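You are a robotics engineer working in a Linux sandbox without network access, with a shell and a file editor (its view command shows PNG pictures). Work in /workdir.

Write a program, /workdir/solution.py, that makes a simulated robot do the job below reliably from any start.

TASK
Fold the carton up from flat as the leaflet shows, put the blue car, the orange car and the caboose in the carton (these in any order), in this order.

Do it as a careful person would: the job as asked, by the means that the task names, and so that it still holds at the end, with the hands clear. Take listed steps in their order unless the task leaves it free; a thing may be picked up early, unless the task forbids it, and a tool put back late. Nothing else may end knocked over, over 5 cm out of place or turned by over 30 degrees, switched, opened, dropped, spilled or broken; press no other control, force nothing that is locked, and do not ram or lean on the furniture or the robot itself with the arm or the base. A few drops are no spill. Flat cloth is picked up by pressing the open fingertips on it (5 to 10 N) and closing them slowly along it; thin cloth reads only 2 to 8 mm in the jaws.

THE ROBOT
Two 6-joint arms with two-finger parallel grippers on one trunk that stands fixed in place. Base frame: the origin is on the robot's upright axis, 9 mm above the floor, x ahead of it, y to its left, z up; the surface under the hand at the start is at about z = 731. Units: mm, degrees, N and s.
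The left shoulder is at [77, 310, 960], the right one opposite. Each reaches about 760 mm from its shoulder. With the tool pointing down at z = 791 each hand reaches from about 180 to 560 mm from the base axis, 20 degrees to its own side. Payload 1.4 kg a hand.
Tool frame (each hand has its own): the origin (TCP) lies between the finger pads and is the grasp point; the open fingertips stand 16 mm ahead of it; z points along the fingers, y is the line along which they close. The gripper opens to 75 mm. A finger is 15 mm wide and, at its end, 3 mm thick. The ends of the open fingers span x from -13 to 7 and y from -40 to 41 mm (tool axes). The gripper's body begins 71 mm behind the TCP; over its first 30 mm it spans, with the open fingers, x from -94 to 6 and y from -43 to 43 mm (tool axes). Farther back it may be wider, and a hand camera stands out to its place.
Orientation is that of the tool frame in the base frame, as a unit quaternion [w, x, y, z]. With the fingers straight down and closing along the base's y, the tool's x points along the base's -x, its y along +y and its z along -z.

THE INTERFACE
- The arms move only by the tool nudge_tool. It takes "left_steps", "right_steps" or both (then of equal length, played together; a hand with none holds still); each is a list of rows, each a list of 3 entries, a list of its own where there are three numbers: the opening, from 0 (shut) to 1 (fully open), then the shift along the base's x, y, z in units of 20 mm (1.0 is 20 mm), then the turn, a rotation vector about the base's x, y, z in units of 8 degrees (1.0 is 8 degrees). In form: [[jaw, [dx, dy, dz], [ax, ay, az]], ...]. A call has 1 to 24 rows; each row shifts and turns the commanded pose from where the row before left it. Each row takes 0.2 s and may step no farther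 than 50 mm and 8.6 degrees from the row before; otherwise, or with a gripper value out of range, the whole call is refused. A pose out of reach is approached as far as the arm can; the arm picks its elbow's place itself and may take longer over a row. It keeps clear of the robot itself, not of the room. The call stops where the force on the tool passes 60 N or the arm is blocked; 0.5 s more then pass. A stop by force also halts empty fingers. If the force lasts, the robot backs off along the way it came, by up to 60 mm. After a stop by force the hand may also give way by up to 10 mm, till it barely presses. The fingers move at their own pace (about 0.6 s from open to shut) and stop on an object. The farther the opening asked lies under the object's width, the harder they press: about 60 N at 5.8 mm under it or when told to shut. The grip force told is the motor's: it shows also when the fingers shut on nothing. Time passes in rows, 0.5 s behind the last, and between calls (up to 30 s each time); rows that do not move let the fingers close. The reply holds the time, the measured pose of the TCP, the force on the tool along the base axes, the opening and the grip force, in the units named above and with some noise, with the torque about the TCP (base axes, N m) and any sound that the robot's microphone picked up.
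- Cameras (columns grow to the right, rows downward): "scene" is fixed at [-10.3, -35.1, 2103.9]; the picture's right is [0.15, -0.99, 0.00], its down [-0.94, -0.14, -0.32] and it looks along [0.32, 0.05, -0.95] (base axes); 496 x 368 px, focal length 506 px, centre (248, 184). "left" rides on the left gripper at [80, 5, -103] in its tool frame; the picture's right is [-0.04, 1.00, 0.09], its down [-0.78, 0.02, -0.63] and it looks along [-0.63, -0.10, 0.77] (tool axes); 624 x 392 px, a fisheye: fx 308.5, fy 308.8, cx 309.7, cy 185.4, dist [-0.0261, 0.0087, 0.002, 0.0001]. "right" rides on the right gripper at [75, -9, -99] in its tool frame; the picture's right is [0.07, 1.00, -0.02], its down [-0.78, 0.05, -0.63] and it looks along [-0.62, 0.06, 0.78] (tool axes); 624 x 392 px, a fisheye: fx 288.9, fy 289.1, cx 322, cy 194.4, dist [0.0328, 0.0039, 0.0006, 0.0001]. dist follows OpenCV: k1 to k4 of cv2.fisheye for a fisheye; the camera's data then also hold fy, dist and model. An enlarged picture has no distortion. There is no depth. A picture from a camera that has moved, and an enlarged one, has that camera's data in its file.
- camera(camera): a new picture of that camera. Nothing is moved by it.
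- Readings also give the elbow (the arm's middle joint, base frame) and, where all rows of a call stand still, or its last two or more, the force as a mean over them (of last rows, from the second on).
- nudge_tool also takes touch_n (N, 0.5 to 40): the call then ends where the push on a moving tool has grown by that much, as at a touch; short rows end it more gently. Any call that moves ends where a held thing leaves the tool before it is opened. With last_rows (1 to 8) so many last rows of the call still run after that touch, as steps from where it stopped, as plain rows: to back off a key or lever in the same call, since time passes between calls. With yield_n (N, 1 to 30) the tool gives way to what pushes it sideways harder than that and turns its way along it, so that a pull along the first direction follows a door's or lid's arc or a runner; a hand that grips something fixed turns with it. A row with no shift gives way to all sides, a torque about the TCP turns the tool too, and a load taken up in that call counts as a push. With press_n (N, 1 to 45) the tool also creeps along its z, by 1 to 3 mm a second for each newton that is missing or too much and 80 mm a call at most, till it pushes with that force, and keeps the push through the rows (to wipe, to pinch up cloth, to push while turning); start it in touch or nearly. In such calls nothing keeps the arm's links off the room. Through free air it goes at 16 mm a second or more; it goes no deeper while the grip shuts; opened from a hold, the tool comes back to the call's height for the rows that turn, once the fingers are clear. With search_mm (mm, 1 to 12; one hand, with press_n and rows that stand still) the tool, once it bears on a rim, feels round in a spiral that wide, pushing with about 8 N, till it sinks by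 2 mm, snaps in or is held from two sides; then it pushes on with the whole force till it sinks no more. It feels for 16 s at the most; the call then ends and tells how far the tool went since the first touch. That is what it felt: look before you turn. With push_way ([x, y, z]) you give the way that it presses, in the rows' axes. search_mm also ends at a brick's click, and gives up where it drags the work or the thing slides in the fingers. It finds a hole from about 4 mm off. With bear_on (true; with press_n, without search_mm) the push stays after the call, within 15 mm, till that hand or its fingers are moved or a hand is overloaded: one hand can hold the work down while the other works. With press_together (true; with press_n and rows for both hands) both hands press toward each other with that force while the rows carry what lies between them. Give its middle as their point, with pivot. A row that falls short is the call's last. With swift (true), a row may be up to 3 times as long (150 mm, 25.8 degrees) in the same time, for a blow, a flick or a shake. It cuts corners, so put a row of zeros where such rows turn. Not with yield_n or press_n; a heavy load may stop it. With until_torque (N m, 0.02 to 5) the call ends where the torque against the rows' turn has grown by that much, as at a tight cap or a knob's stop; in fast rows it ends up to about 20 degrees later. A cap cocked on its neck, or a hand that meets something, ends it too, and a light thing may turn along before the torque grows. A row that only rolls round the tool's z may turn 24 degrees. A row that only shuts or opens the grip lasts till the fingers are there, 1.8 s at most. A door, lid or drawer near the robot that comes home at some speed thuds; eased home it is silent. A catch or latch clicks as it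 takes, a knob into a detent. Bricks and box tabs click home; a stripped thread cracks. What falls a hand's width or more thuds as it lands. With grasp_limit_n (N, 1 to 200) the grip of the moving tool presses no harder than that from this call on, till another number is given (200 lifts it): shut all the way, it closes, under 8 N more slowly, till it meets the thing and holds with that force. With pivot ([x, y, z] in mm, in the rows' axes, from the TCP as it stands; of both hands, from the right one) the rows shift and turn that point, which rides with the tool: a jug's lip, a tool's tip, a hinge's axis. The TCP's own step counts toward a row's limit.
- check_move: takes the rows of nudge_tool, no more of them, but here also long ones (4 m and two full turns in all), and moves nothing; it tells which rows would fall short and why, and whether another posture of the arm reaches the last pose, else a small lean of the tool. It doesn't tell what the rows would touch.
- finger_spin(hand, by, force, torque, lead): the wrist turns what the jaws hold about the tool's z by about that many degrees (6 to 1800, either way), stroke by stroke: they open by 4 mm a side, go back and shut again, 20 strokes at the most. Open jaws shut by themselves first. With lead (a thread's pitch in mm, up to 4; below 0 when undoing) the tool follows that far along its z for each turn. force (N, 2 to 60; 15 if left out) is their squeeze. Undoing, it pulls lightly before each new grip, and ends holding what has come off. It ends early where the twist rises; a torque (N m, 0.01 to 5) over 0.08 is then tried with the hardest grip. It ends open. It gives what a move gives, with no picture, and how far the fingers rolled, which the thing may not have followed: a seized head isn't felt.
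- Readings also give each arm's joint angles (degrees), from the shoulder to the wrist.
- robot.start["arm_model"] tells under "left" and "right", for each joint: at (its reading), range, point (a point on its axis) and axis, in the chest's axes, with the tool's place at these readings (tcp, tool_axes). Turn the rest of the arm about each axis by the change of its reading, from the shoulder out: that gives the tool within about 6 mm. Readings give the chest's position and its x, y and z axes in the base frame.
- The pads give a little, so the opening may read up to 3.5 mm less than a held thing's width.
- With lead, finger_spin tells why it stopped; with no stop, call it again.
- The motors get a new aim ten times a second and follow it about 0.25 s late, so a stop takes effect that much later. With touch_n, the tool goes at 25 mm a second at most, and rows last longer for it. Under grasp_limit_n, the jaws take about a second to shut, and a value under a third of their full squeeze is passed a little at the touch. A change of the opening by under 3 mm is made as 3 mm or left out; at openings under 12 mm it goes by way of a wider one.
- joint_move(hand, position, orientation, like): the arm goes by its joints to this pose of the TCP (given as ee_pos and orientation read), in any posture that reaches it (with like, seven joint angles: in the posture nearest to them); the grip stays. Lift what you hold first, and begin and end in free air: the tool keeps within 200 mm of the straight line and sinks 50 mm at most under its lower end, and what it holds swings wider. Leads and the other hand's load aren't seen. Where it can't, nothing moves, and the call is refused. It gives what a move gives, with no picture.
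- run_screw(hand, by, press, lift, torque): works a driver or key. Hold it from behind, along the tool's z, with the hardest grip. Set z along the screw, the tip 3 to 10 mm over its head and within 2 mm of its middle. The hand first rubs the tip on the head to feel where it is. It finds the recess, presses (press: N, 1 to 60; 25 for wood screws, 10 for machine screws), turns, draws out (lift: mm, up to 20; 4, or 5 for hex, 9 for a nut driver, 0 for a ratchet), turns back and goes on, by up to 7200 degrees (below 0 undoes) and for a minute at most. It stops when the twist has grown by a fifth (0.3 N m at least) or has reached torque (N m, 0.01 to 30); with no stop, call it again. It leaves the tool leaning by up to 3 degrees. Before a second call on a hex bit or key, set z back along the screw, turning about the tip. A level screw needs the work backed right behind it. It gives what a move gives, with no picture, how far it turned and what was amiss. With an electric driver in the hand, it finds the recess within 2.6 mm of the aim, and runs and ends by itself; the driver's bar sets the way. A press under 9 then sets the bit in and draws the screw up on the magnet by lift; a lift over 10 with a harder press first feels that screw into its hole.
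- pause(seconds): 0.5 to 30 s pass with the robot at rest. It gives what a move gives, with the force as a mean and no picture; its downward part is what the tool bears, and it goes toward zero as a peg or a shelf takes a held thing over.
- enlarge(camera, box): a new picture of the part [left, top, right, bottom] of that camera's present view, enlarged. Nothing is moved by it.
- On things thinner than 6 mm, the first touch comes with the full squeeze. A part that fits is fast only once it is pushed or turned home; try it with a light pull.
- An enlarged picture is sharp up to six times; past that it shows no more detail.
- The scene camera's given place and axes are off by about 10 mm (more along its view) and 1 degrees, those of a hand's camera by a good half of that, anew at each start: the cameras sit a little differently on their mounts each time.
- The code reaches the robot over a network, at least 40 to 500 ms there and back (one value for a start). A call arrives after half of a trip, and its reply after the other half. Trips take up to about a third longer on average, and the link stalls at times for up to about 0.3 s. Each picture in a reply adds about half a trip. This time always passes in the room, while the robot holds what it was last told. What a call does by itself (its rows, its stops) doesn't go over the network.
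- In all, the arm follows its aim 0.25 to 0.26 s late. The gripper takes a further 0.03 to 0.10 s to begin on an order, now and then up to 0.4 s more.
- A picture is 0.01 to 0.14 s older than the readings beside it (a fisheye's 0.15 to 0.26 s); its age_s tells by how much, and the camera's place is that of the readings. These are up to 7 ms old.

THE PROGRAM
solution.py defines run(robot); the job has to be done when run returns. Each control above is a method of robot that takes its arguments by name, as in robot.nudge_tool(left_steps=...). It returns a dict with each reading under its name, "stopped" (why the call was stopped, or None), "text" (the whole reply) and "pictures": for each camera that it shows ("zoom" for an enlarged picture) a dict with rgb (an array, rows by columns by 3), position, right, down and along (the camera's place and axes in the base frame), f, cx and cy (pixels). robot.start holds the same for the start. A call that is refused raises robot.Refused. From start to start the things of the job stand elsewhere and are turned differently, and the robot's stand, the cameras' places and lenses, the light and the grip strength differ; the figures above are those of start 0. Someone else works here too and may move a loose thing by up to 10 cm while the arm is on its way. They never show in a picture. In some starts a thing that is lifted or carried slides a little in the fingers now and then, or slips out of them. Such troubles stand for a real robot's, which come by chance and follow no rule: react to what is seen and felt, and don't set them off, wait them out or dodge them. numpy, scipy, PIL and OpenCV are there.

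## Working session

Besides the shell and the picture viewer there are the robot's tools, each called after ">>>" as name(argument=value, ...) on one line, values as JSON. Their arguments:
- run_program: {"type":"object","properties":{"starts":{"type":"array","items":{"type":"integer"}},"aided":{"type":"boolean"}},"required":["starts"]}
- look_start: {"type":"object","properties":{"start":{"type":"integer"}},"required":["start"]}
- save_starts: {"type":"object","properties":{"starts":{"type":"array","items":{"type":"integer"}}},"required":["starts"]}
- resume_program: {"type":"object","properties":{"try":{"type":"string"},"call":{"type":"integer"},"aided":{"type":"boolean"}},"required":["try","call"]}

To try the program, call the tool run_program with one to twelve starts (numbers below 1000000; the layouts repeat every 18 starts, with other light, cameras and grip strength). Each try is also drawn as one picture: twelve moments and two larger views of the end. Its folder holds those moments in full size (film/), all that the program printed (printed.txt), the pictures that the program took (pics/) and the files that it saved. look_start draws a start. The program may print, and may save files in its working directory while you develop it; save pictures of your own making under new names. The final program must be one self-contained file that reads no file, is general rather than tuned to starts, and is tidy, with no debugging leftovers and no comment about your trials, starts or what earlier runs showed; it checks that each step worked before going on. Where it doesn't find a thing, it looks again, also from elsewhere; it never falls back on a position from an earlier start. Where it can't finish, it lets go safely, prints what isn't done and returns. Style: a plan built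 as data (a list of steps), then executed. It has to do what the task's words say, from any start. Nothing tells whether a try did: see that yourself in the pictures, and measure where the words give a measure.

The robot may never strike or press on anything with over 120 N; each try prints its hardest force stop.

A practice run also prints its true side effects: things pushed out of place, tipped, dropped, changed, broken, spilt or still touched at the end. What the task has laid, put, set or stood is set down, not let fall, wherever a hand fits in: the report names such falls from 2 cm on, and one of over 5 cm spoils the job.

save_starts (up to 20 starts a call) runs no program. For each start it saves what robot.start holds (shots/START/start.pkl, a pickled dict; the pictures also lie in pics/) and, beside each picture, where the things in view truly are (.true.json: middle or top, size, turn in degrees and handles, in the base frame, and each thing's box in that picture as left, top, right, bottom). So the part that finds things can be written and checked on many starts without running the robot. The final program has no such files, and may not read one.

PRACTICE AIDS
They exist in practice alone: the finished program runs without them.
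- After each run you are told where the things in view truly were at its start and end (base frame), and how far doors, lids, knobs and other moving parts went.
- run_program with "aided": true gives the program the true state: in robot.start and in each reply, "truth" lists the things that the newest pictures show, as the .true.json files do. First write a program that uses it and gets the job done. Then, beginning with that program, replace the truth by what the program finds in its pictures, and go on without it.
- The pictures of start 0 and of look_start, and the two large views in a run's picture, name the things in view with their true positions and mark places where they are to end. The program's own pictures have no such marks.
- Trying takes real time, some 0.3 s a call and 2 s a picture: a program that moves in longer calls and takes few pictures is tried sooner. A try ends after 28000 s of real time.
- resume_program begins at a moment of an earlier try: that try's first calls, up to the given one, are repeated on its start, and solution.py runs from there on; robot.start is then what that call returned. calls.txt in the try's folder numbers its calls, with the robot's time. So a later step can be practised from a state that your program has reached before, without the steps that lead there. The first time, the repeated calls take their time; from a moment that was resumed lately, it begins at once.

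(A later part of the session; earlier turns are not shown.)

```bash
cd /workdir && sed -n 243,270p src/70_folding.py; cat src/75_packing.py src/80_job.py
```

```text
    def pins(self, hand, moving):
        """The shut fingers press the floor down, clear of the card that is to move."""
        options = []
        for x, y, yaw, ahead, left in product(
                (-40, -15, 15, 40), (-25, 0, 25, 50, 75), (-60, -30, 0, 30, 60), (-10, 0, 12, 24, 36), (0, 12, 24, 36)):
            rotation = downward(yaw, ahead, -hand.side * left)
            pressed = way(self.space.carton, vec(x, hand.side * y, CARD), rotation, 0, force=-HOLD_FORCE * Z)
            options.append(Option(np.hypot(ahead, left) / 2 + np.hypot(x, y) / 10 + abs(yaw) / 30, hand, [pressed]))
        return [option._replace(ways=[shifted(option.ways[0], rise * Z) for rise in (12, 0)] + option.ways)
                for option in self.space.rank(options, self.in_the_way(moving), enough=10)]

    def clamps(self, hand, walls, moving=()):
        """The fingers close round one of the walls, which sets it upright, and press the floor down at its foot."""
        ranked = []
        for wall in walls:
            frame, start, options = self.space.carton @ facing(wall), min(self.space.folds[wall], UPRIGHT), []
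            stages = [(30 * cos(start), z, 68) for z in (80, 11)]
            stages += [(36 * cos(angle), 11 + 50 * (sin(angle) - sin(start)), 5 + 56 * cos(angle))
                       for angle in np.linspace(start, 90, 4)] + [(0, 12, 5), (0, CARD, 5)]
            for y, yaw, lean in product(range(-75, 76, 15), (90, -90), range(-40, 41, 10)):
                rotation = across_crease(yaw, lean)
                ways = [way(frame, vec(-WALL_HINGE - out, y, z), rotation, jaw, pad(rotation, 0, 1)) for out, z, jaw in stages]
                options.append(Option(abs(lean) / 2 + abs(y) / 20, hand, ways + [pushing(ways[-1], TIP, -22 * Z)], wall))
            ranked += self.space.rank(options, self.in_the_way(moving, [wall] + OUTERS + INNERS), enough=10)
        return ranked

    def haul(self, place, grips):
# ---------------------------------------------------------------- packing

CAR_GRIP = 14.0
CARRY_HEIGHT = 88.0
LET_GO = 9.0


def waist(name, car):
    """Where the middle between the fingertips belongs on a car, in its own frame, and its width there."""
    foot, model = -car.size[2] / 2, MODELS[name]
    if car.roll:
        return vec(0, -np.sign(car.roll) * UNDERFRAME / 2, foot + 11), car.size[1] - UNDERFRAME
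    return vec(0, 0, foot + model.eaves * car.size[0] / model.size[0] - 14), car.size[1]


def finger_backs(name, car, height):
    """Points on the outside of both fingers, so high over the car's foot, when they let it go."""
    middle, width = waist(name, car)
    thickness = np.interp(height - car.size[2] / 2 - middle[2], (0, 22, 60), (3, 7, 23))
    return carry(car.pose, middle + np.outer((1, -1), ((width + LET_GO) / 2 + thickness) * Y))


class Packer:
    """Puts the cars into the carton side by side, along its length."""

    def __init__(self, rig, space, mover, eyes, folder):
        self.rig, self.space, self.mover, self.eyes, self.folder = rig, space, mover, eyes, folder
        self.set_down = set()

    def lane(self, name, x, yaw):
        """The car as it would stand in the carton, so far behind the middle."""
        car = self.space.cars[name]
        return car._replace(pose=self.space.carton @ level_pose(x, 0, CARD + car.size[2] / 2, yaw))

    def berths(self, name):
        """Places for a car that leave the fingers room: by a wall while more cars are to come, else in the widest gap."""
        space, found = self.space, []
        neighbours = [space.cars[other] for other in space.packed() if other != name]
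        for side, yaw in product((1, -1), (90, -90)):
            options = []
            for x in range(0, 56):
                placed = self.lane(name, side * x, yaw)
                outline = footprint(placed._replace(size=placed.size + 12))
                high, low = (np.vstack([outline, finger_backs(name, placed, height)]) for height in (WALL_HEIGHT - 4, 44))
                by_wall = INSIDE[0] - np.abs(within(space.carton, high)[:, 0]).max()
                room = min([by_wall] + [beside(other, low).min() for other in neighbours])
                waste = by_wall if len(neighbours) < len(MODELS) - 1 else -room
                options.append(Option(waste + 5 * max(0, -room), None, None, placed.pose))
            found.append(best(options))
        return [berth.choice for berth in found if berth.cost < best(found).cost + 2]

    def grips(self, name):
        """The jaws close across the car's middle; each option also tells how the car then sits in the hand."""
        space, car, options = self.space, self.space.cars[name], []
        middle, width = waist(name, car)
        for hand, yaw, lean, tilt, spare in product(self.rig.hands, (0, 180), range(-30, 31, 10), (0, 10, -10, 20, -20), (30, 20, 12)):
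            square = turn(Y, lean) @ downward(yaw)
            grip = way(car.pose, middle, turn(X, tilt) @ square, min(width + spare, FULL_JAW))
            load = car._replace(pose=np.linalg.inv(way(np.eye(4), middle, square, 0).pose))
            hover = shifted(grip, car.pose[:3, :3] @ turn(X, tilt) @ (62 * Z))
            lifted = shifted(grip, CARRY_HEIGHT * Z)._replace(jaw=0)
            options.append(Option(abs(lean) / 4 + abs(tilt) + (30 - spare) / 2, hand, [hover, grip, lifted], load))
        return space.without([name]).rank(options, space.standing(), enough=10)

    def transfer(self, name, berths):
        """The best way down into one of the berths, with the grip on the car that allows it."""
        space, options = self.space, []
        for grip, berth in product(self.grips(name), berths):
            low = Way(berth @ np.linalg.inv(grip.choice.pose), 0)
            options.append(Option(grip.cost, grip.hand, [shifted(low, CARRY_HEIGHT * Z), low], grip))
        return best(space.without([name, *space.packed()]).rank(options))

    def prospects(self, name):
        """How hard a car is to pack; while the carton is empty and easy to move, how hard the hardest car is."""
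        cars, unknown = self.space.cars, Option(0, None, None)
        if self.space.packed():
            return [self.transfer(name, self.berths(name)) if name in cars else unknown]
        each = [self.transfer(other, [self.lane(other, 0, yaw).pose for yaw in (90, -90)]) for other in cars if self.grips(other)]
        return [max(each, key=cost_of, default=unknown)]

    def urgency(self, name):
        """A car that has fallen into the carton comes first, then one on its side, which needs a berth by a wall."""
        return 2 * (name in self.space.packed()) + (name in self.space.cars and self.space.cars[name].roll != 0)

    def holds_car(self, hand, name):
        return bool(hand.load) and abs(hand.width - waist(name, hand.load)[1]) < 14

    def pick_up(self, name, grip, later):
        """Takes the car as the hand sees it from right above; gives the waypoints that would put it back."""
        rig, hand = self.rig, grip.hand
        self.mover.travel(hand, grip.ways + later)
        correction = self.eyes.apparent_car(hand, name).pose @ np.linalg.inv(self.space.cars[name].pose)
        hover, low, lifted = (w._replace(pose=correction @ w.pose) for w in grip.ways)
        rig.settle(hand, hover)
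        rig.move(hand, low, low, step=8, touch_n=25)
        DBG('at car', hand, self.space.cars[name].pose, 0, low)
        rig.move(hand, *[low._replace(jaw=0)] * 3, grasp_limit_n=CAR_GRIP)
        DBG('grip', hand, self.space.cars[name].pose, 0, low)
        hand.load = grip.choice
        del self.space.cars[name]
        return [lifted, low._replace(jaw=0)]

    def release(self, name, hand):
        """Notes that the hand no longer has the car, which is taken to lie under it."""
        pose, size = hand.pose @ hand.load.pose, hand.load.size
        self.space.cars[name] = hand.load._replace(pose=level_pose(*pose[:2, 3], self.space.carton[2, 3] + CARD + size[2] / 2, yaw_of(pose)))
        hand.load = None

    def put_down(self, name, hand, above, low):
        """Lowers the car till its wheels bear, opens the jaws a little and rises."""
        try:
            if not self.holds_car(hand, name):
                raise Trouble("the %s isn't in the fingers" % name)
            self.rig.move(hand, shifted(low, 12 * Z), step=8)
            DBG('near', hand, self.space.carton, 0, low)
            self.rig.move(hand, *[shifted(low, -3 * Z)] * 2, step=4)
            DBG('low', hand, self.space.carton, 0, low)
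        finally:
            self.release(name, hand)
        free = hand.goal._replace(jaw=hand.width + LET_GO)
        self.rig.move(hand, free, free, above._replace(jaw=free.jaw), step=10)
        DBG('up', hand, self.space.carton, 0, above)

    def pack(self, name):
        self.set_down.discard(name)
        self.eyes.locate_car(name)
        descent = self.transfer(name, self.berths(name))
        hand, way_back = descent.hand, self.pick_up(name, descent.choice, descent.ways)
        try:
            if self.holds_car(hand, name):
                self.rig.move(hand, way_back[0], step=12)
            if self.holds_car(hand, name):
                descent = self.folder.arrive(descent)
        except Trouble:
            with suppress(Trouble):
                self.mover.travel(hand, way_back)
            self.put_down(name, hand, *way_back)
            raise
        self.put_down(name, hand, *descent.ways)
        self.set_down.add(name)


# ---------------------------------------------------------------- the job

# A step treats each of its parts in any order. Progress tells how far a part is (1 is done),
# prospects how hard it would be where the carton lies, and act has one go at it.
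Step = namedtuple("Step", "text parts progress prospects act urgency", defaults=[lambda part: 0])
MOST_GOES, MOST_SETBACKS = 70, 5


class Job:
    """Holds the plan, and works through it with a look at the work after each go."""

    def __init__(self, robot):
        self.rig, self.space = Rig(robot), Space(TABLE_MIDDLE, TABLE_MIDDLE)
        self.mover = Mover(self.rig, self.space)
        self.eyes = Eyes(self.rig, self.space, self.mover)
        self.folder = folder = Folder(self.rig, self.space, self.mover, self.eyes)
        self.packer = packer = Packer(self.rig, self.space, self.mover, self.eyes, folder)
        self.done, self.setbacks = set(), Counter()
        self.plan = [
            Step("raise the front and the back wall", WALLS, self.wall_up, folder.moves.wall_raisings, folder.raise_wall),
            Step("fold the four ears in", EARS, self.ear_in, folder.moves.ear_sweeps, folder.tuck_ear),
            Step("raise the side walls", OUTERS, self.side_up, folder.moves.side_sweeps, folder.raise_side),
            Step("roll the side walls over till their tabs click", INNERS, folder.lockedness, folder.lockings, folder.lock_side,
                 self.uncurled),
            Step("put the cars in the carton", list(MODELS), self.car_packed, packer.prospects, packer.pack, packer.urgency),
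        ]

    def has_rolled_side(self):
        return any(self.space.folds[inner] > CURLED for inner in INNERS)

    def wall_up(self, wall):
        return self.space.folds[wall] / 50 + self.has_rolled_side()

    def ear_in(self, ear):
        return self.space.folds[ear] / (74 - 4 * self.setbacks[ear]) + self.has_rolled_side()

    def side_up(self, outer):
        return max(self.space.folds[panel] for panel in side_flap(outer)) / 18

    def uncurled(self, inner):
        """A flap that has sprung back curled is best left till the other side holds the walls upright."""
        return self.space.folds[inner] < CURLED or is_rolled(inner, self.space.folds)

    def car_packed(self, name):
        gently = name in self.packer.set_down or self.setbacks[name] > 2
        return (name in self.space.packed()) * (1 if gently else 0.05)

    def open_parts(self, step):
        """The parts that aren't done; one that was done has to fall back clearly to be taken up again."""
        for part in step.parts:
            if step.progress(part) >= 1:
                self.done.add(part)
            elif step.progress(part) < 0.75:
                self.done.discard(part)
        return [part for part in step.parts if part not in self.done]

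    def have_a_go(self, step, parts):
        """Treats the easiest of the parts, after sliding the carton to a better place if it is hard to get at."""
        moves, self.space.restlessness = self.folder.moves, 0
        efforts = {part: moves.effort(step.prospects, part) for part in parts}
        part = min(parts, key=lambda part: min(efforts[part], 90) + 50 * self.setbacks[part] - 95 * step.urgency(part))
        before, effort = step.progress(part), efforts[part] + 10 * self.setbacks[part]
        DBG5(self, part, efforts)
        try:
            if effort > EASY and (haul := moves.better_place(step.prospects, part, effort)):
                self.folder.shift_carton(haul)
                self.eyes.look_over()
            self.space.restlessness = 12 * self.setbacks[part]
            step.act(part)
        except Trouble as trouble:
            print("While trying to %s: %s" % (step.text, trouble))
            self.mover.back_off()
        self.space.restlessness = 0
        self.eyes.look_over()
        self.setbacks[part] += step.progress(part) < min(1, before + 0.08)

    def execute(self):
        for _ in range(MOST_GOES):
            step = next(filter(self.open_parts, self.plan), None)
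            parts = step and [part for part in self.open_parts(step) if self.setbacks[part] < MOST_SETBACKS]
            if not parts:
                return
            self.have_a_go(step, parts)

    def finish(self):
        """Takes the hands away and tells what isn't done."""
        self.mover.back_off()
        for hand in self.rig.hands:
            with suppress(Trouble):
                self.mover.withdraw(hand)
        for step in filter(self.open_parts, self.plan):
            print("Not done: %s (%d of %d left)" % (step.text, len(self.open_parts(step)), len(step.parts)))


def run(robot):
    job = Job(robot)
    try:
        job.eyes.survey()
        job.execute()
    except Trouble as trouble:
        print("Can't go on: %s" % trouble)
    job.finish()
```

```bash
cd /workdir && cat src/30_vision.py src/47_cars.py src/40_carton.py
```

```text
# ---------------------------------------------------------------- pictures

# How white card looks to a camera: the logarithms of its red, green and blue.
PLAIN_CAST = np.full(3, 5.2, np.float32)


class View:
    """A picture and the lens that took it."""

    def __init__(self, picture):
        self.rgb = np.asarray(picture["rgb"], np.float32)
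        axes = np.column_stack([picture["right"], picture["down"], picture["along"]])
        self.told = pose_of(vec(*picture["position"]), turn(turn_vector(axes)))
        self.pose = self.told
        self.focal = vec(picture["f"], picture.get("fy") or picture["f"])
        self.centre = vec(picture["cx"], picture["cy"])
        self.bulge = vec(*picture["dist"]) if picture.get("model") == "fisheye" else None
        self.size = vec(*self.rgb.shape[1::-1])
        self.hidden = np.zeros(self.rgb.shape[:2], np.uint8)
        self.cast = PLAIN_CAST
        self.hand = self.joints = self.mount = None

    def project(self, points, pose=None):
        local = within(self.pose if pose is None else pose, points)
        if self.bulge is None:
            return self.centre + self.focal * local[..., :2] / np.maximum(local[..., 2:], 1)
        angle = np.arctan2(norm(local[..., :2]), local[..., 2])
        radius = angle * np.polyval(np.r_[self.bulge[::-1], 1], np.minimum(angle, 1.3)**2)
        return self.centre + self.focal * unit(local[..., :2]) * radius[..., None]

    def shows(self, pixels):
        inside = ((pixels > 3) & (pixels < self.size - 4)).all(-1)
        if self.bulge is not None:
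            inside &= norm((pixels - self.centre) / self.focal) < 0.98
        return inside & (sample(self.hidden, pixels, cv2.INTER_NEAREST) == 0)

    def open(self):
        return self.shows(np.dstack(np.meshgrid(*map(np.arange, self.size))))

    def cells(self, points):
        """The rows and columns in which points appear; those outside come to lie on the hidden border."""
        column, row = np.moveaxis(np.clip(self.project(points).round(), 0, self.size - 1).astype(int), -1, 0)
        return row, column

    def hide(self, points, margin):
        """Marks the outline of a convex body as not showing what lies behind it."""
        hull = cv2.convexHull(np.clip(self.project(points), -3000, 3000).astype(np.int32))
        cv2.fillConvexPoly(self.hidden, hull, 1)
        cv2.polylines(self.hidden, [hull], True, 1, 2 * margin + 1)

    def hide_balls(self, centres, radii):
        local = within(self.pose, centres)
        ahead = local[:, 2] > 0.3 * norm(local)
        for centre, radius in zip(centres[ahead], radii[ahead]):
            self.hide(centre + 0.9 * radius * vec(*product((-1, 1), repeat=3)), 2)

    def take_white(self, points):
        """Takes the picture's colour cast and brightness from points that lie on plain card."""
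        pixels = self.project(points)
        colours = np.log(sample(self.rgb, pixels)[self.shows(pixels)] + 6)
        if len(colours) > 10:
            palest = colours[colours.min(1) >= np.median(colours.min(1))]
            self.cast = np.median(palest - palest.mean(1, keepdims=True), 0) + np.median(palest)

    def paleness(self):
        """High on well-lit card; low on the mat, the table, the cars and the robot's hands."""
        return np.log(self.rgb.min(2) + 20)

    def whiteness(self):
        """Like paleness, but also for card in the shade; it needs the colour cast."""
        colours = np.log(blurred(self.rgb, 0.6) + 12) - self.cast
        return 0.9 * np.tanh(colours.min(2) / 0.9) - 1.5 * np.ptp(colours, axis=2)


def blurred(image, sigma):
    return cv2.GaussianBlur(image, (0, 0), sigma)


def sample(image, pixels, method=cv2.INTER_LINEAR):
    grid = pixels.reshape(-1, pixels.shape[-2], 2).astype(np.float32)
    values = cv2.remap(image, grid, None, method, borderMode=cv2.BORDER_REPLICATE)
    return values.reshape(pixels.shape[:-1] + image.shape[2:])


def edge_frames(view, points, tangents, pose=None):
    """Pixels of edge points, with the edge's direction and its right-hand normal there."""
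    pixels = view.project(points, pose)
    along = unit(view.project(points + tangents, pose) - pixels)
    return pixels, along, along[..., ::-1] * (-1, 1)


def snap_to_edges(view, image, points, tangents, pose, reach):
    """Where pale turns to dark within reach pixels of each outline point."""
    blur = np.clip(reach / 7, 0.7, 2)
    pixels, along, normals = edge_frames(view, points, tangents, pose)
    steps = np.arange(-reach - 1, reach + 1.01, 0.25)
    lines = pixels[:, None] + steps[:, None] * normals[:, None]
    pale = blurred(image, blur)
    profile = np.mean([sample(pale, lines + k * along[:, None], cv2.INTER_CUBIC) for k in (-1.5, 0, 1.5)], 0)
    drop = profile[:, :-8] - profile[:, 8:]
    best = drop.argmax(1)
    found = pixels + steps[best + 4, None] * normals
    good = (drop.max(1) > 0.1 / blur) & (best > 0) & (best < drop.shape[1] - 1)
    return found, normals, good & view.shows(pixels) & view.shows(found)


def robust_fit(misses, values, spread, tolerance):
    """Values, each within about its spread of zero, that make most of the misses (in pixels) small."""
    first = misses(values)
    slopes = np.column_stack([misses(values + 0.01 * axis) - first for axis in np.eye(len(values))]) / 0.01
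    step = np.zeros(len(values))
    for _ in range(6):
        weighted = slopes.T * 0.5 / (1 + ((first + slopes @ step) / tolerance)**2)
        step = -np.linalg.solve(weighted @ slopes + np.diag(spread**-2.0), weighted @ first + values / spread**2)
    return values + step


def fit_camera(view, points, tangents, pose, reaches):
    """The camera's pose that lays an outline on the picture's edges, its covariance and the share that fits."""
    change = np.zeros(6)
    for reach in reaches:
        found, normals, good = snap_to_edges(view, view.paleness(), points, tangents, nudged(pose, change), reach)

        def misses(trial):
            off = (view.project(points[good], nudged(pose, trial)) - found[good]) * normals[good]
            return np.r_[off.sum(1), trial / (50, 50, 50, 15, 15, 15)]

        fit = least_squares(misses, change, loss="cauchy", f_scale=max(0.4, reach / 5))
        change = fit.x
    pose = nudged(pose, change)
    share = (np.abs(fit.fun[:-6]) < 1).sum() / max(view.shows(view.project(points, pose)).sum(), 100)
    return pose, np.linalg.inv(fit.jac.T @ fit.jac + 1e-6 * np.eye(6)), share


def find_fingertips(views, expected):
    """Pixels of the two open fingertips: the peaks of what stays dark in all pictures of a hand."""
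    pale = np.max([view.rgb.min(2) / np.percentile(view.rgb.min(2), 92) for view in views], 0)
    tips, half, zoom = [], 32, 4
    for pixel in expected:
        steps = np.arange(-half, half, 1 / zoom)
        patch = sample(blurred(pale, 0.6), pixel + np.dstack(np.meshgrid(steps, steps)))
        dark = patch < (np.percentile(patch, 0.5) + np.percentile(patch, 60)) / 2
        _, labels = cv2.connectedComponents(dark.astype(np.uint8))
        rooted = labels[-1][labels[-1] > 0]
        if not len(rooted):
            return None
        rows, columns = np.nonzero(labels == np.bincount(rooted).argmax())
        peak = rows < rows.min() + 2.5 * zoom
        if rows.min() == 0 or np.ptp(columns[peak]) > 14 * zoom:
            return None
        tips.append(pixel - half + vec(columns[peak].mean(), rows.min()) / zoom)
    return np.array(tips)


def greenness(view):
    """About 1 on the cutting mat and 0 elsewhere."""
    red, green, blue = np.moveaxis(np.log(blurred(view.rgb, 1) + 6) - view.cast, -1, 0)
    return np.clip((green - red - 0.08) / 0.14, 0, 1) * (green > blue - 0.08)


def match_outline(views, images, frame, outline, span, yaws, cell):
    """The level pose near a frame at which the images are high inside an outline and low around it."""
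    edge = int((norm(outline).max() + 8 * cell) / cell)
    half = edge + int(span / cell)
    x, y = np.meshgrid(*[np.arange(-half, half + 1) * cell] * 2)
    ground = carry(frame, np.dstack([x, y, 0 * x]))
    total = np.zeros(x.shape, np.float32)
    for view, image in zip(views, images):
        pixels = view.project(ground)
        seen = view.shows(pixels).astype(np.float32)
        flat = sample(image.astype(np.float32), pixels) * seen
        around = blurred(flat, 3) / (blurred(seen, 3) + 1e-3)
        total += np.tanh((flat - around) * 6) * seen
    found = []
    for yaw in yaws:
        shape = np.zeros((2 * edge + 1,) * 2, np.uint8)
        corners = outline @ turn(Z, yaw)[:2, :2].T / cell + edge
        cv2.fillPoly(shape, [np.round(corners * 16).astype(np.int32)], 255, cv2.LINE_AA, 4)
        shape = shape.astype(np.float32)
        shape -= blurred(shape, 3)
        _, score, _, place = cv2.minMaxLoc(cv2.matchTemplate(total, shape / np.abs(shape).sum(), cv2.TM_CCORR))
        found.append((score, *((vec(*place) + edge - half) * cell), 0, yaw))
    score, *place = max(found)
    return frame @ level_pose(*place), score


# ---------------------------------------------------------------- the cars

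# The overall size, the lengths of roof and body, the height of the eaves, and the width of the walkway on the roof.
Model = namedtuple("Model", "size roof body eaves walkway")
MODELS = {
    "blue car": Model(vec(152, 36, 46), 143, 143, 43, 6),
    "orange car": Model(vec(152, 36, 48), 143, 143, 45, 6),
    "caboose": Model(vec(137, 36, 50), 131, 108, 38, 0),
}
UNDERFRAME = 11.0
NEARBY = vec(0, -1, 1, -2, 2)
# A level box round a car, x along its length; roll is 0 on its wheels and 90 or -90 on its side.
Car = namedtuple("Car", "pose size roll", defaults=[0])


def beside(car, points):
    """How far points lie outside a car, as seen from above."""
    return box_distance(within(car.pose, points)[..., :2], -car.size[:2] / 2, car.size[:2] / 2)


def footprint(car):
    """Points that fill a car's outline, at half its height."""
    return carry(car.pose, vec(*product(np.linspace(-0.5, 0.5, 9), np.linspace(-0.5, 0.5, 5), [0])) * car.size)


def past_cars(view, cars):
    """The same picture with these cars, and the one in its hand, marked as hiding what lies behind them."""
    masked, load = copy(view), view.hand.load
    masked.hidden = view.hidden.copy()
    for car in [*cars] + ([load._replace(pose=view.hand.pose @ load.pose)] if load else []):
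        corners = carry(car.pose, vec(*product((-0.5, 0.5), repeat=3)) * car.size)
        if (within(view.pose, corners)[:, 2] > 10).all():
            masked.hide(corners, 1)
    return masked


def ramp(values, none, full):
    return np.clip((values - none) / (full - none), 0, 1)


def car_paints(view, name, card):
    """How well each pixel suits the car's own colour and its grey roof (from -1 to 1), and whether it is in view.

    Shaded card is as grey as a roof, so grey tells little within the outline of the card points.
    """
    outside = copy(view)
    outside.hidden = 0 * view.hidden
    outside.hide(card, 0)
    red, green, blue = np.moveaxis(np.log(blurred(view.rgb, 0.8) + 6) - view.cast, -1, 0)
    redder, bluer = red - green, blue - green
    colour = {
        "blue car": ramp(bluer, 0.15, 0.3) * ramp(redder, -0.05, -0.2),
        "orange car": ramp(redder, 0.28, 0.4) * ramp(bluer, -0.6, -0.78),
        "caboose": ramp(redder, 0.4, 0.6) * ramp(redder + bluer, 0.1, 0.3)}[name]
    neutral = ramp(np.hypot(redder - 0.02, bluer + 0.05), 0.17, 0.09)
    grey = neutral * ramp(green, -0.3, -0.5) * ramp(green, -2.1, -1.7) * (1 - 0.6 * outside.hidden)
    foreign = (1 - cv2.dilate(colour, np.ones((5, 5)))) * (1 - neutral) * ramp(np.max([red, green, blue], 0), -1.8, -1.3)
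    return np.array([colour - 0.7 * foreign - 0.2 * neutral, 0.8 * grey - foreign - 0.2, np.ones_like(grey)]) * view.open()


def car_skin(model):
    """Points on a car's roof, sides and ends, their normals times their weights, and which of them are grey."""
    half, skin = model.size[1] / 2 - 0.7, []
    heights, across = np.linspace(UNDERFRAME + 2.5, model.eaves - 2.5, 5), np.linspace(2.5 - half, half - 2.5, 7)
    for x, y in product(np.linspace(3 - model.roof / 2, model.roof / 2 - 3, 20), across):
        walkway = abs(y) < model.walkway / 2
        skin.append((x, y, model.eaves + 1.5, 0, 0, 3 if walkway else 1, not walkway))
    for sign, z in product((1, -1), heights):
        skin += [(x, sign * half, z, 0, sign, 0, 0) for x in np.linspace(3 - model.body / 2, model.body / 2 - 3, 20)]
        skin += [(sign * model.body / 2, y, z, sign, 0, 0, 0) for y in across]
    skin = np.array(skin, float)
    return skin[:, :3] - model.size * Z / 2, skin[:, 3:6], skin[:, 6].astype(int)


class CarSearch:
    """Looks for one car in a set of pictures. A guess is x and y on the board, yaw, roll and scale."""

    def __init__(self, name, views, space):
        self.model, self.space = MODELS[name], space
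        self.views = [past_cars(view, space.without([name]).cars.values()) for view in views]
        self.paints = [car_paints(view, name, carry(space.carton, rim_points(PANELS, space.folds))) for view in self.views]
        self.skin = car_skin(self.model)

    def boxes(self, guesses):
        """The poses and sizes of the guessed cars, each borne by what lies under its two trucks."""
        space, sizes = self.space, np.where(guesses[:, 3:4] == 0, self.model.size, self.model.size[[0, 2, 1]]) * guesses[:, 4:]
        feet, turns = guesses[:, :3] * (1, 1, 0), axis_turns(2, np.radians(guesses[:, 2]))
        off_board = np.mean([(np.abs(feet + end * turns[..., 0])[:, :2] > BOARD_HALF).any(1) for end in (-50, 50)], 0)
        in_carton = (np.abs(within(space.carton, carry(space.board, feet))[:, :2]) < INSIDE).all(1)
        heights = np.where(in_carton, CARD, -BOARD_THICKNESS * off_board) + sizes[:, 2] / 2
        return space.board @ pose_of(feet + np.outer(heights, Z), turns), sizes

    def car_at(self, guess):
        (pose,), (size,) = self.boxes(guess[None])
        return Car(pose, size, guess[3])

    def scores(self, guesses, thin=1):
        """For each guess, the evidence for it, how much of the car's own colour shows, and how much of the car is in view."""
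        points, normals, grey = (values[::thin] for values in self.skin)
        poses = self.boxes(guesses)[0]
        turns = (poses[:, :3, :3] @ axis_turns(0, np.radians(guesses[:, 3]))).transpose(0, 2, 1)
        scales, sums = guesses[:, None, 4:], 0
        points, normals = scales * points @ turns + poses[:, None, :3, 3], scales**2 * normals @ turns
        for view, paints in zip(self.views, self.paints):
            sight, cells = view.pose[:3, 3] - points, view.cells(points)
            weights = np.maximum((sight * normals).sum(-1), 0) * view.focal[0] / (sight**2).sum(-1)
            fits = paints[(grey, *cells)]
            sums += (weights * [fits, np.maximum(fits, 0) * (1 - grey), paints[2][cells]]).sum(-1)
        return sums

    def best_near(self, guess, *steps, thin=1):
        changes = vec(*product(*steps))
        changes = changes[abs(guess[4] + changes[:, 4] - 1) < 0.11]
        scores = self.scores(guess + changes, thin)[0] - norm(changes) / 10 / thin
        return scores.max(), guess + changes[scores.argmax()]

    def hot_spots(self):
        """The places on and around the board over which the pictures show most of the car's colour."""
        places = np.stack(np.meshgrid(np.arange(-230, 291, 5), np.arange(-560, 561, 5), [30]), -1)[:, :, 0]
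        points = carry(self.space.board, places)
        heat = blurred(sum(np.maximum(paints[0], 0)[view.cells(points)] for view, paints in zip(self.views, self.paints)), 4)
        least = max(heat.max() / 4, 0.01)
        for _ in range(4):
            if heat.max() > least:
                spot = places.reshape(-1, 3)[heat.argmax()]
                heat[norm(places - spot) < 80] = 0
                yield spot[:2]

    def find(self):
        coarse, found = range(-48, 49, 8), []
        for spot, roll in product(self.hot_spots(), (0, 90, -90)):
            _, guess = self.best_near(vec(*spot, 90, roll, 1), coarse, coarse, range(-90, 90, 10), [0], [0], thin=4)
            for steps in np.outer((6, 3, 1.5, 0.8), NEARBY):
                score, guess = self.best_near(guess, steps, steps, steps, [0], [0] if self.model.walkway else steps[:3] / 100)
            if score > 20 and self.scores(guess[None])[1] > 4:
                found.append((score - 8 * (roll != 0), guess))
        return self.car_at(max(found, key=first_of)[1]) if found else None

    def follow(self, car):
        """The car as it now shows near its last place; None if that place is in view and the car has left it."""
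        place = np.linalg.inv(self.space.board) @ car.pose
        guess = vec(*place[:2, 3], yaw_of(place), car.roll, np.clip(car.size[0] / self.model.size[0], 0.9, 1.1))
        due = self.scores(guess[None])[2, 0]
        if due < 60:
            return car
        for steps in np.outer((4, 1.5, 0.6), NEARBY):
            score, guess = self.best_near(guess, steps, steps, steps, [0], [0])
        DBG3(self, score, due, self.car_at(guess), car)
        return self.car_at(guess) if score > 0.05 * due else None


# ---------------------------------------------------------------- the carton

CARD = 3.0
WALL_HINGE, WALL_EDGE = 81.5, 142.6
EAR_HINGE = 107.3
SIDE_HINGE, TOP_HINGE, INNER_HINGE, SIDE_EDGE = 110.8, 171.9, 178.5, 236.9
WALL_HEIGHT = WALL_EDGE - WALL_HINGE
UPRIGHT, CURLED, ROLLED = 87.0, 70.0, 160.0
INSIDE = vec(80, 102.7)
BOARD_HALF = vec(155, 400)
BOARD_THICKNESS = 9.0

# A panel is named by its kind and by the signs of x and y where it lies on the blank.
Panel = namedtuple("Panel", "kind x y")
FLOOR = Panel("floor", 0, 0)
WALLS = [Panel("wall", x, 0) for x in (-1, 1)]
EARS = [Panel("ear", x, y) for y in (1, -1) for x in (-1, 1)]
OUTERS = [Panel("outer", 0, y) for y in (-1, 1)]
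INNERS = [Panel("inner", 0, y) for y in (1, -1)]
PANELS = [FLOOR] + WALLS + EARS + OUTERS + INNERS + [Panel("top", 0, y) for y in (1, -1)]
OUTLINES = {
    "floor": [(81.5, -110.8), (81.5, 110.8), (-81.5, 110.8), (-81.5, -110.8)],
    "wall": [(81.5, -107.3), (142.6, -107.3), (142.6, 107.3), (81.5, 107.3)],
    "ear": [(140.3, 107.3), (136.9, 159), (125, 184.3), (89, 184.3), (85, 180), (85, 107.3)],
    "outer": [(83, 110.8), (83, 171.9), (-83, 171.9), (-83, 110.8)],
    "top": [(79.4, 171.9), (79.1, 178.5), (-79.1, 178.5), (-79.4, 171.9)],
    "inner": [(79.1, 178.5), (75.8, 236.9), (-75.8, 236.9), (-79.1, 178.5)],
}
CREASE, SLIT, CUT, SLOT = range(4)
# The edges of the panels on a quarter of the flat blank, with the card on their left.
EDGES = {
    "floor": [(SLOT, (28, 106.7), (58, 106.7)), (SLOT, (58, 101.9), (28, 101.9))],
    "wall": [(CUT, (142.6, 0), (142.6, 105)), (CREASE, (140, 107.3), (84, 107.3)), (CREASE, (81.5, 107), (81.5, 0))],
    "ear": [(CUT, (140.1, 112), (137.1, 156)), (CUT, (135.5, 162), (126.4, 181)), (CUT, (122, 184.3), (91, 184.3)),
            (SLIT, (85, 178), (85, 112))],
    "outer": [(SLIT, (83, 114), (83, 170)), (CREASE, (83, 171.9), (0, 171.9)), (CREASE, (0, 110.8), (83, 110.8))],
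    "top": [(CREASE, (0, 171.9), (79, 171.9)), (CREASE, (79, 178.5), (0, 178.5))],
    "inner": [(CUT, (79.1, 180), (75.9, 234)), (CUT, (74, 236.9), (61, 236.9)), (CUT, (55, 240), (31, 240)),
              (CUT, (24, 236.9), (0, 236.9))],
}


def along(start, end, spacing):
    count = max(1, round(norm(end - start) / spacing))
    return start + np.outer((np.arange(count) + 0.5) / count, end - start)


def rim_table():
    """Points along the edges of both faces of each panel (face 1 is the inside), as they lie on the flat blank."""
    rows = []
    for number, panel in enumerate(PANELS):
        mirrors = [[sign] if sign else [1, -1] for sign in (panel.x, panel.y, 0)]
        for (kind, *ends), x, y, face in product(EDGES[panel.kind], *mirrors):
            start, end = (vec(*corner, CARD * (face > 0)) * (x, y, 1) for corner in ends)
            rows += [(number, kind, face, point, unit(end - start) * x * y * face) for point in along(start, end, 6)]
    return np.rec.array(rows, [("panel", int), ("kind", int), ("face", int), ("point", float, 3), ("tangent", float, 3)])


RIMS = rim_table()
BLANK_RIMS = RIMS[(RIMS.kind >= CUT) & (RIMS.face > 0)]


def blank_shape():
    quarter = vec((142.6, 107.3), (136.9, 159), (125, 184.3), (79, 184.3), (75.8, 236.9))
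    half = np.vstack([quarter, quarter[::-1] * (-1, 1)])
    return np.vstack([half, -half])


def hinged(outward, distance, angle):
    """Folds what lies beyond a crease upwards."""
    pivot = outward * distance + CARD / 2 * Z
    rotation = axis_turns(int(outward[0] != 0), np.radians(angle) * (outward[1] - outward[0]))
    return pose_of(pivot - rotation @ pivot, rotation)


def panel_pose(panel, folds):
    """Takes a panel from its place on the flat blank to where the folds put it."""
    x, y = panel.x * X, panel.y * Y
    if panel.kind == "wall":
        return hinged(x, WALL_HINGE, folds[panel])
    if panel.kind == "ear":
        return panel_pose(Panel("wall", panel.x, 0), folds) @ hinged(y, EAR_HINGE, folds[panel])
    if panel.kind == "outer":
        return hinged(y, SIDE_HINGE, folds[panel])
    if panel.kind == "top":
        return panel_pose(Panel("outer", 0, panel.y), folds) @ hinged(y, TOP_HINGE, folds[Panel("inner", 0, panel.y)] / 2)
    if panel.kind == "inner":
        return panel_pose(Panel("top", 0, panel.y), folds) @ hinged(y, INNER_HINGE, folds[panel] / 2)
    return np.eye(4)


def flat_corners(panel, height=CARD / 2):
    return np.array([(x * (panel.x or 1), y * (panel.y or 1), height) for x, y in OUTLINES[panel.kind]])


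def rim_points(panels, folds):
    """Points along the rims of panels, in the carton's frame."""
    rims = []
    for panel in panels:
        corners = carry(panel_pose(panel, folds), flat_corners(panel))
        rims += [along(start, end, 9) for start, end in zip(corners, corners[1:])]
    return np.vstack(rims)


def with_ears(wall):
    return [wall] + [ear for ear in EARS if ear.x == wall.x]


def side_flap(panel):
    return [Panel("outer", 0, panel.y), Panel("inner", 0, panel.y)]


def whole_side(panel):
    return side_flap(panel) + [ear for ear in EARS if ear.y == panel.y]


def is_rolled(inner, folds):
    return folds[inner] > ROLLED and folds[side_flap(inner)[0]] > 70


def facing(panel):
    """The carton's frame turned so that x leads from this wall towards the middle."""
    return level_pose(0, 0, 0, np.degrees(np.arctan2(-panel.y, -panel.x)))


def sprung_back(angle):
    """Where a crease comes to rest after it was bent this far."""
    return max(0.0, 0.53 * angle - 2.5)


def crease_torque(angle, rest, length):
    """N mm that bend a crease of this length from its rest to the angle."""
    return 0.021 * length * (angle - max(rest, sprung_back(angle)))
```

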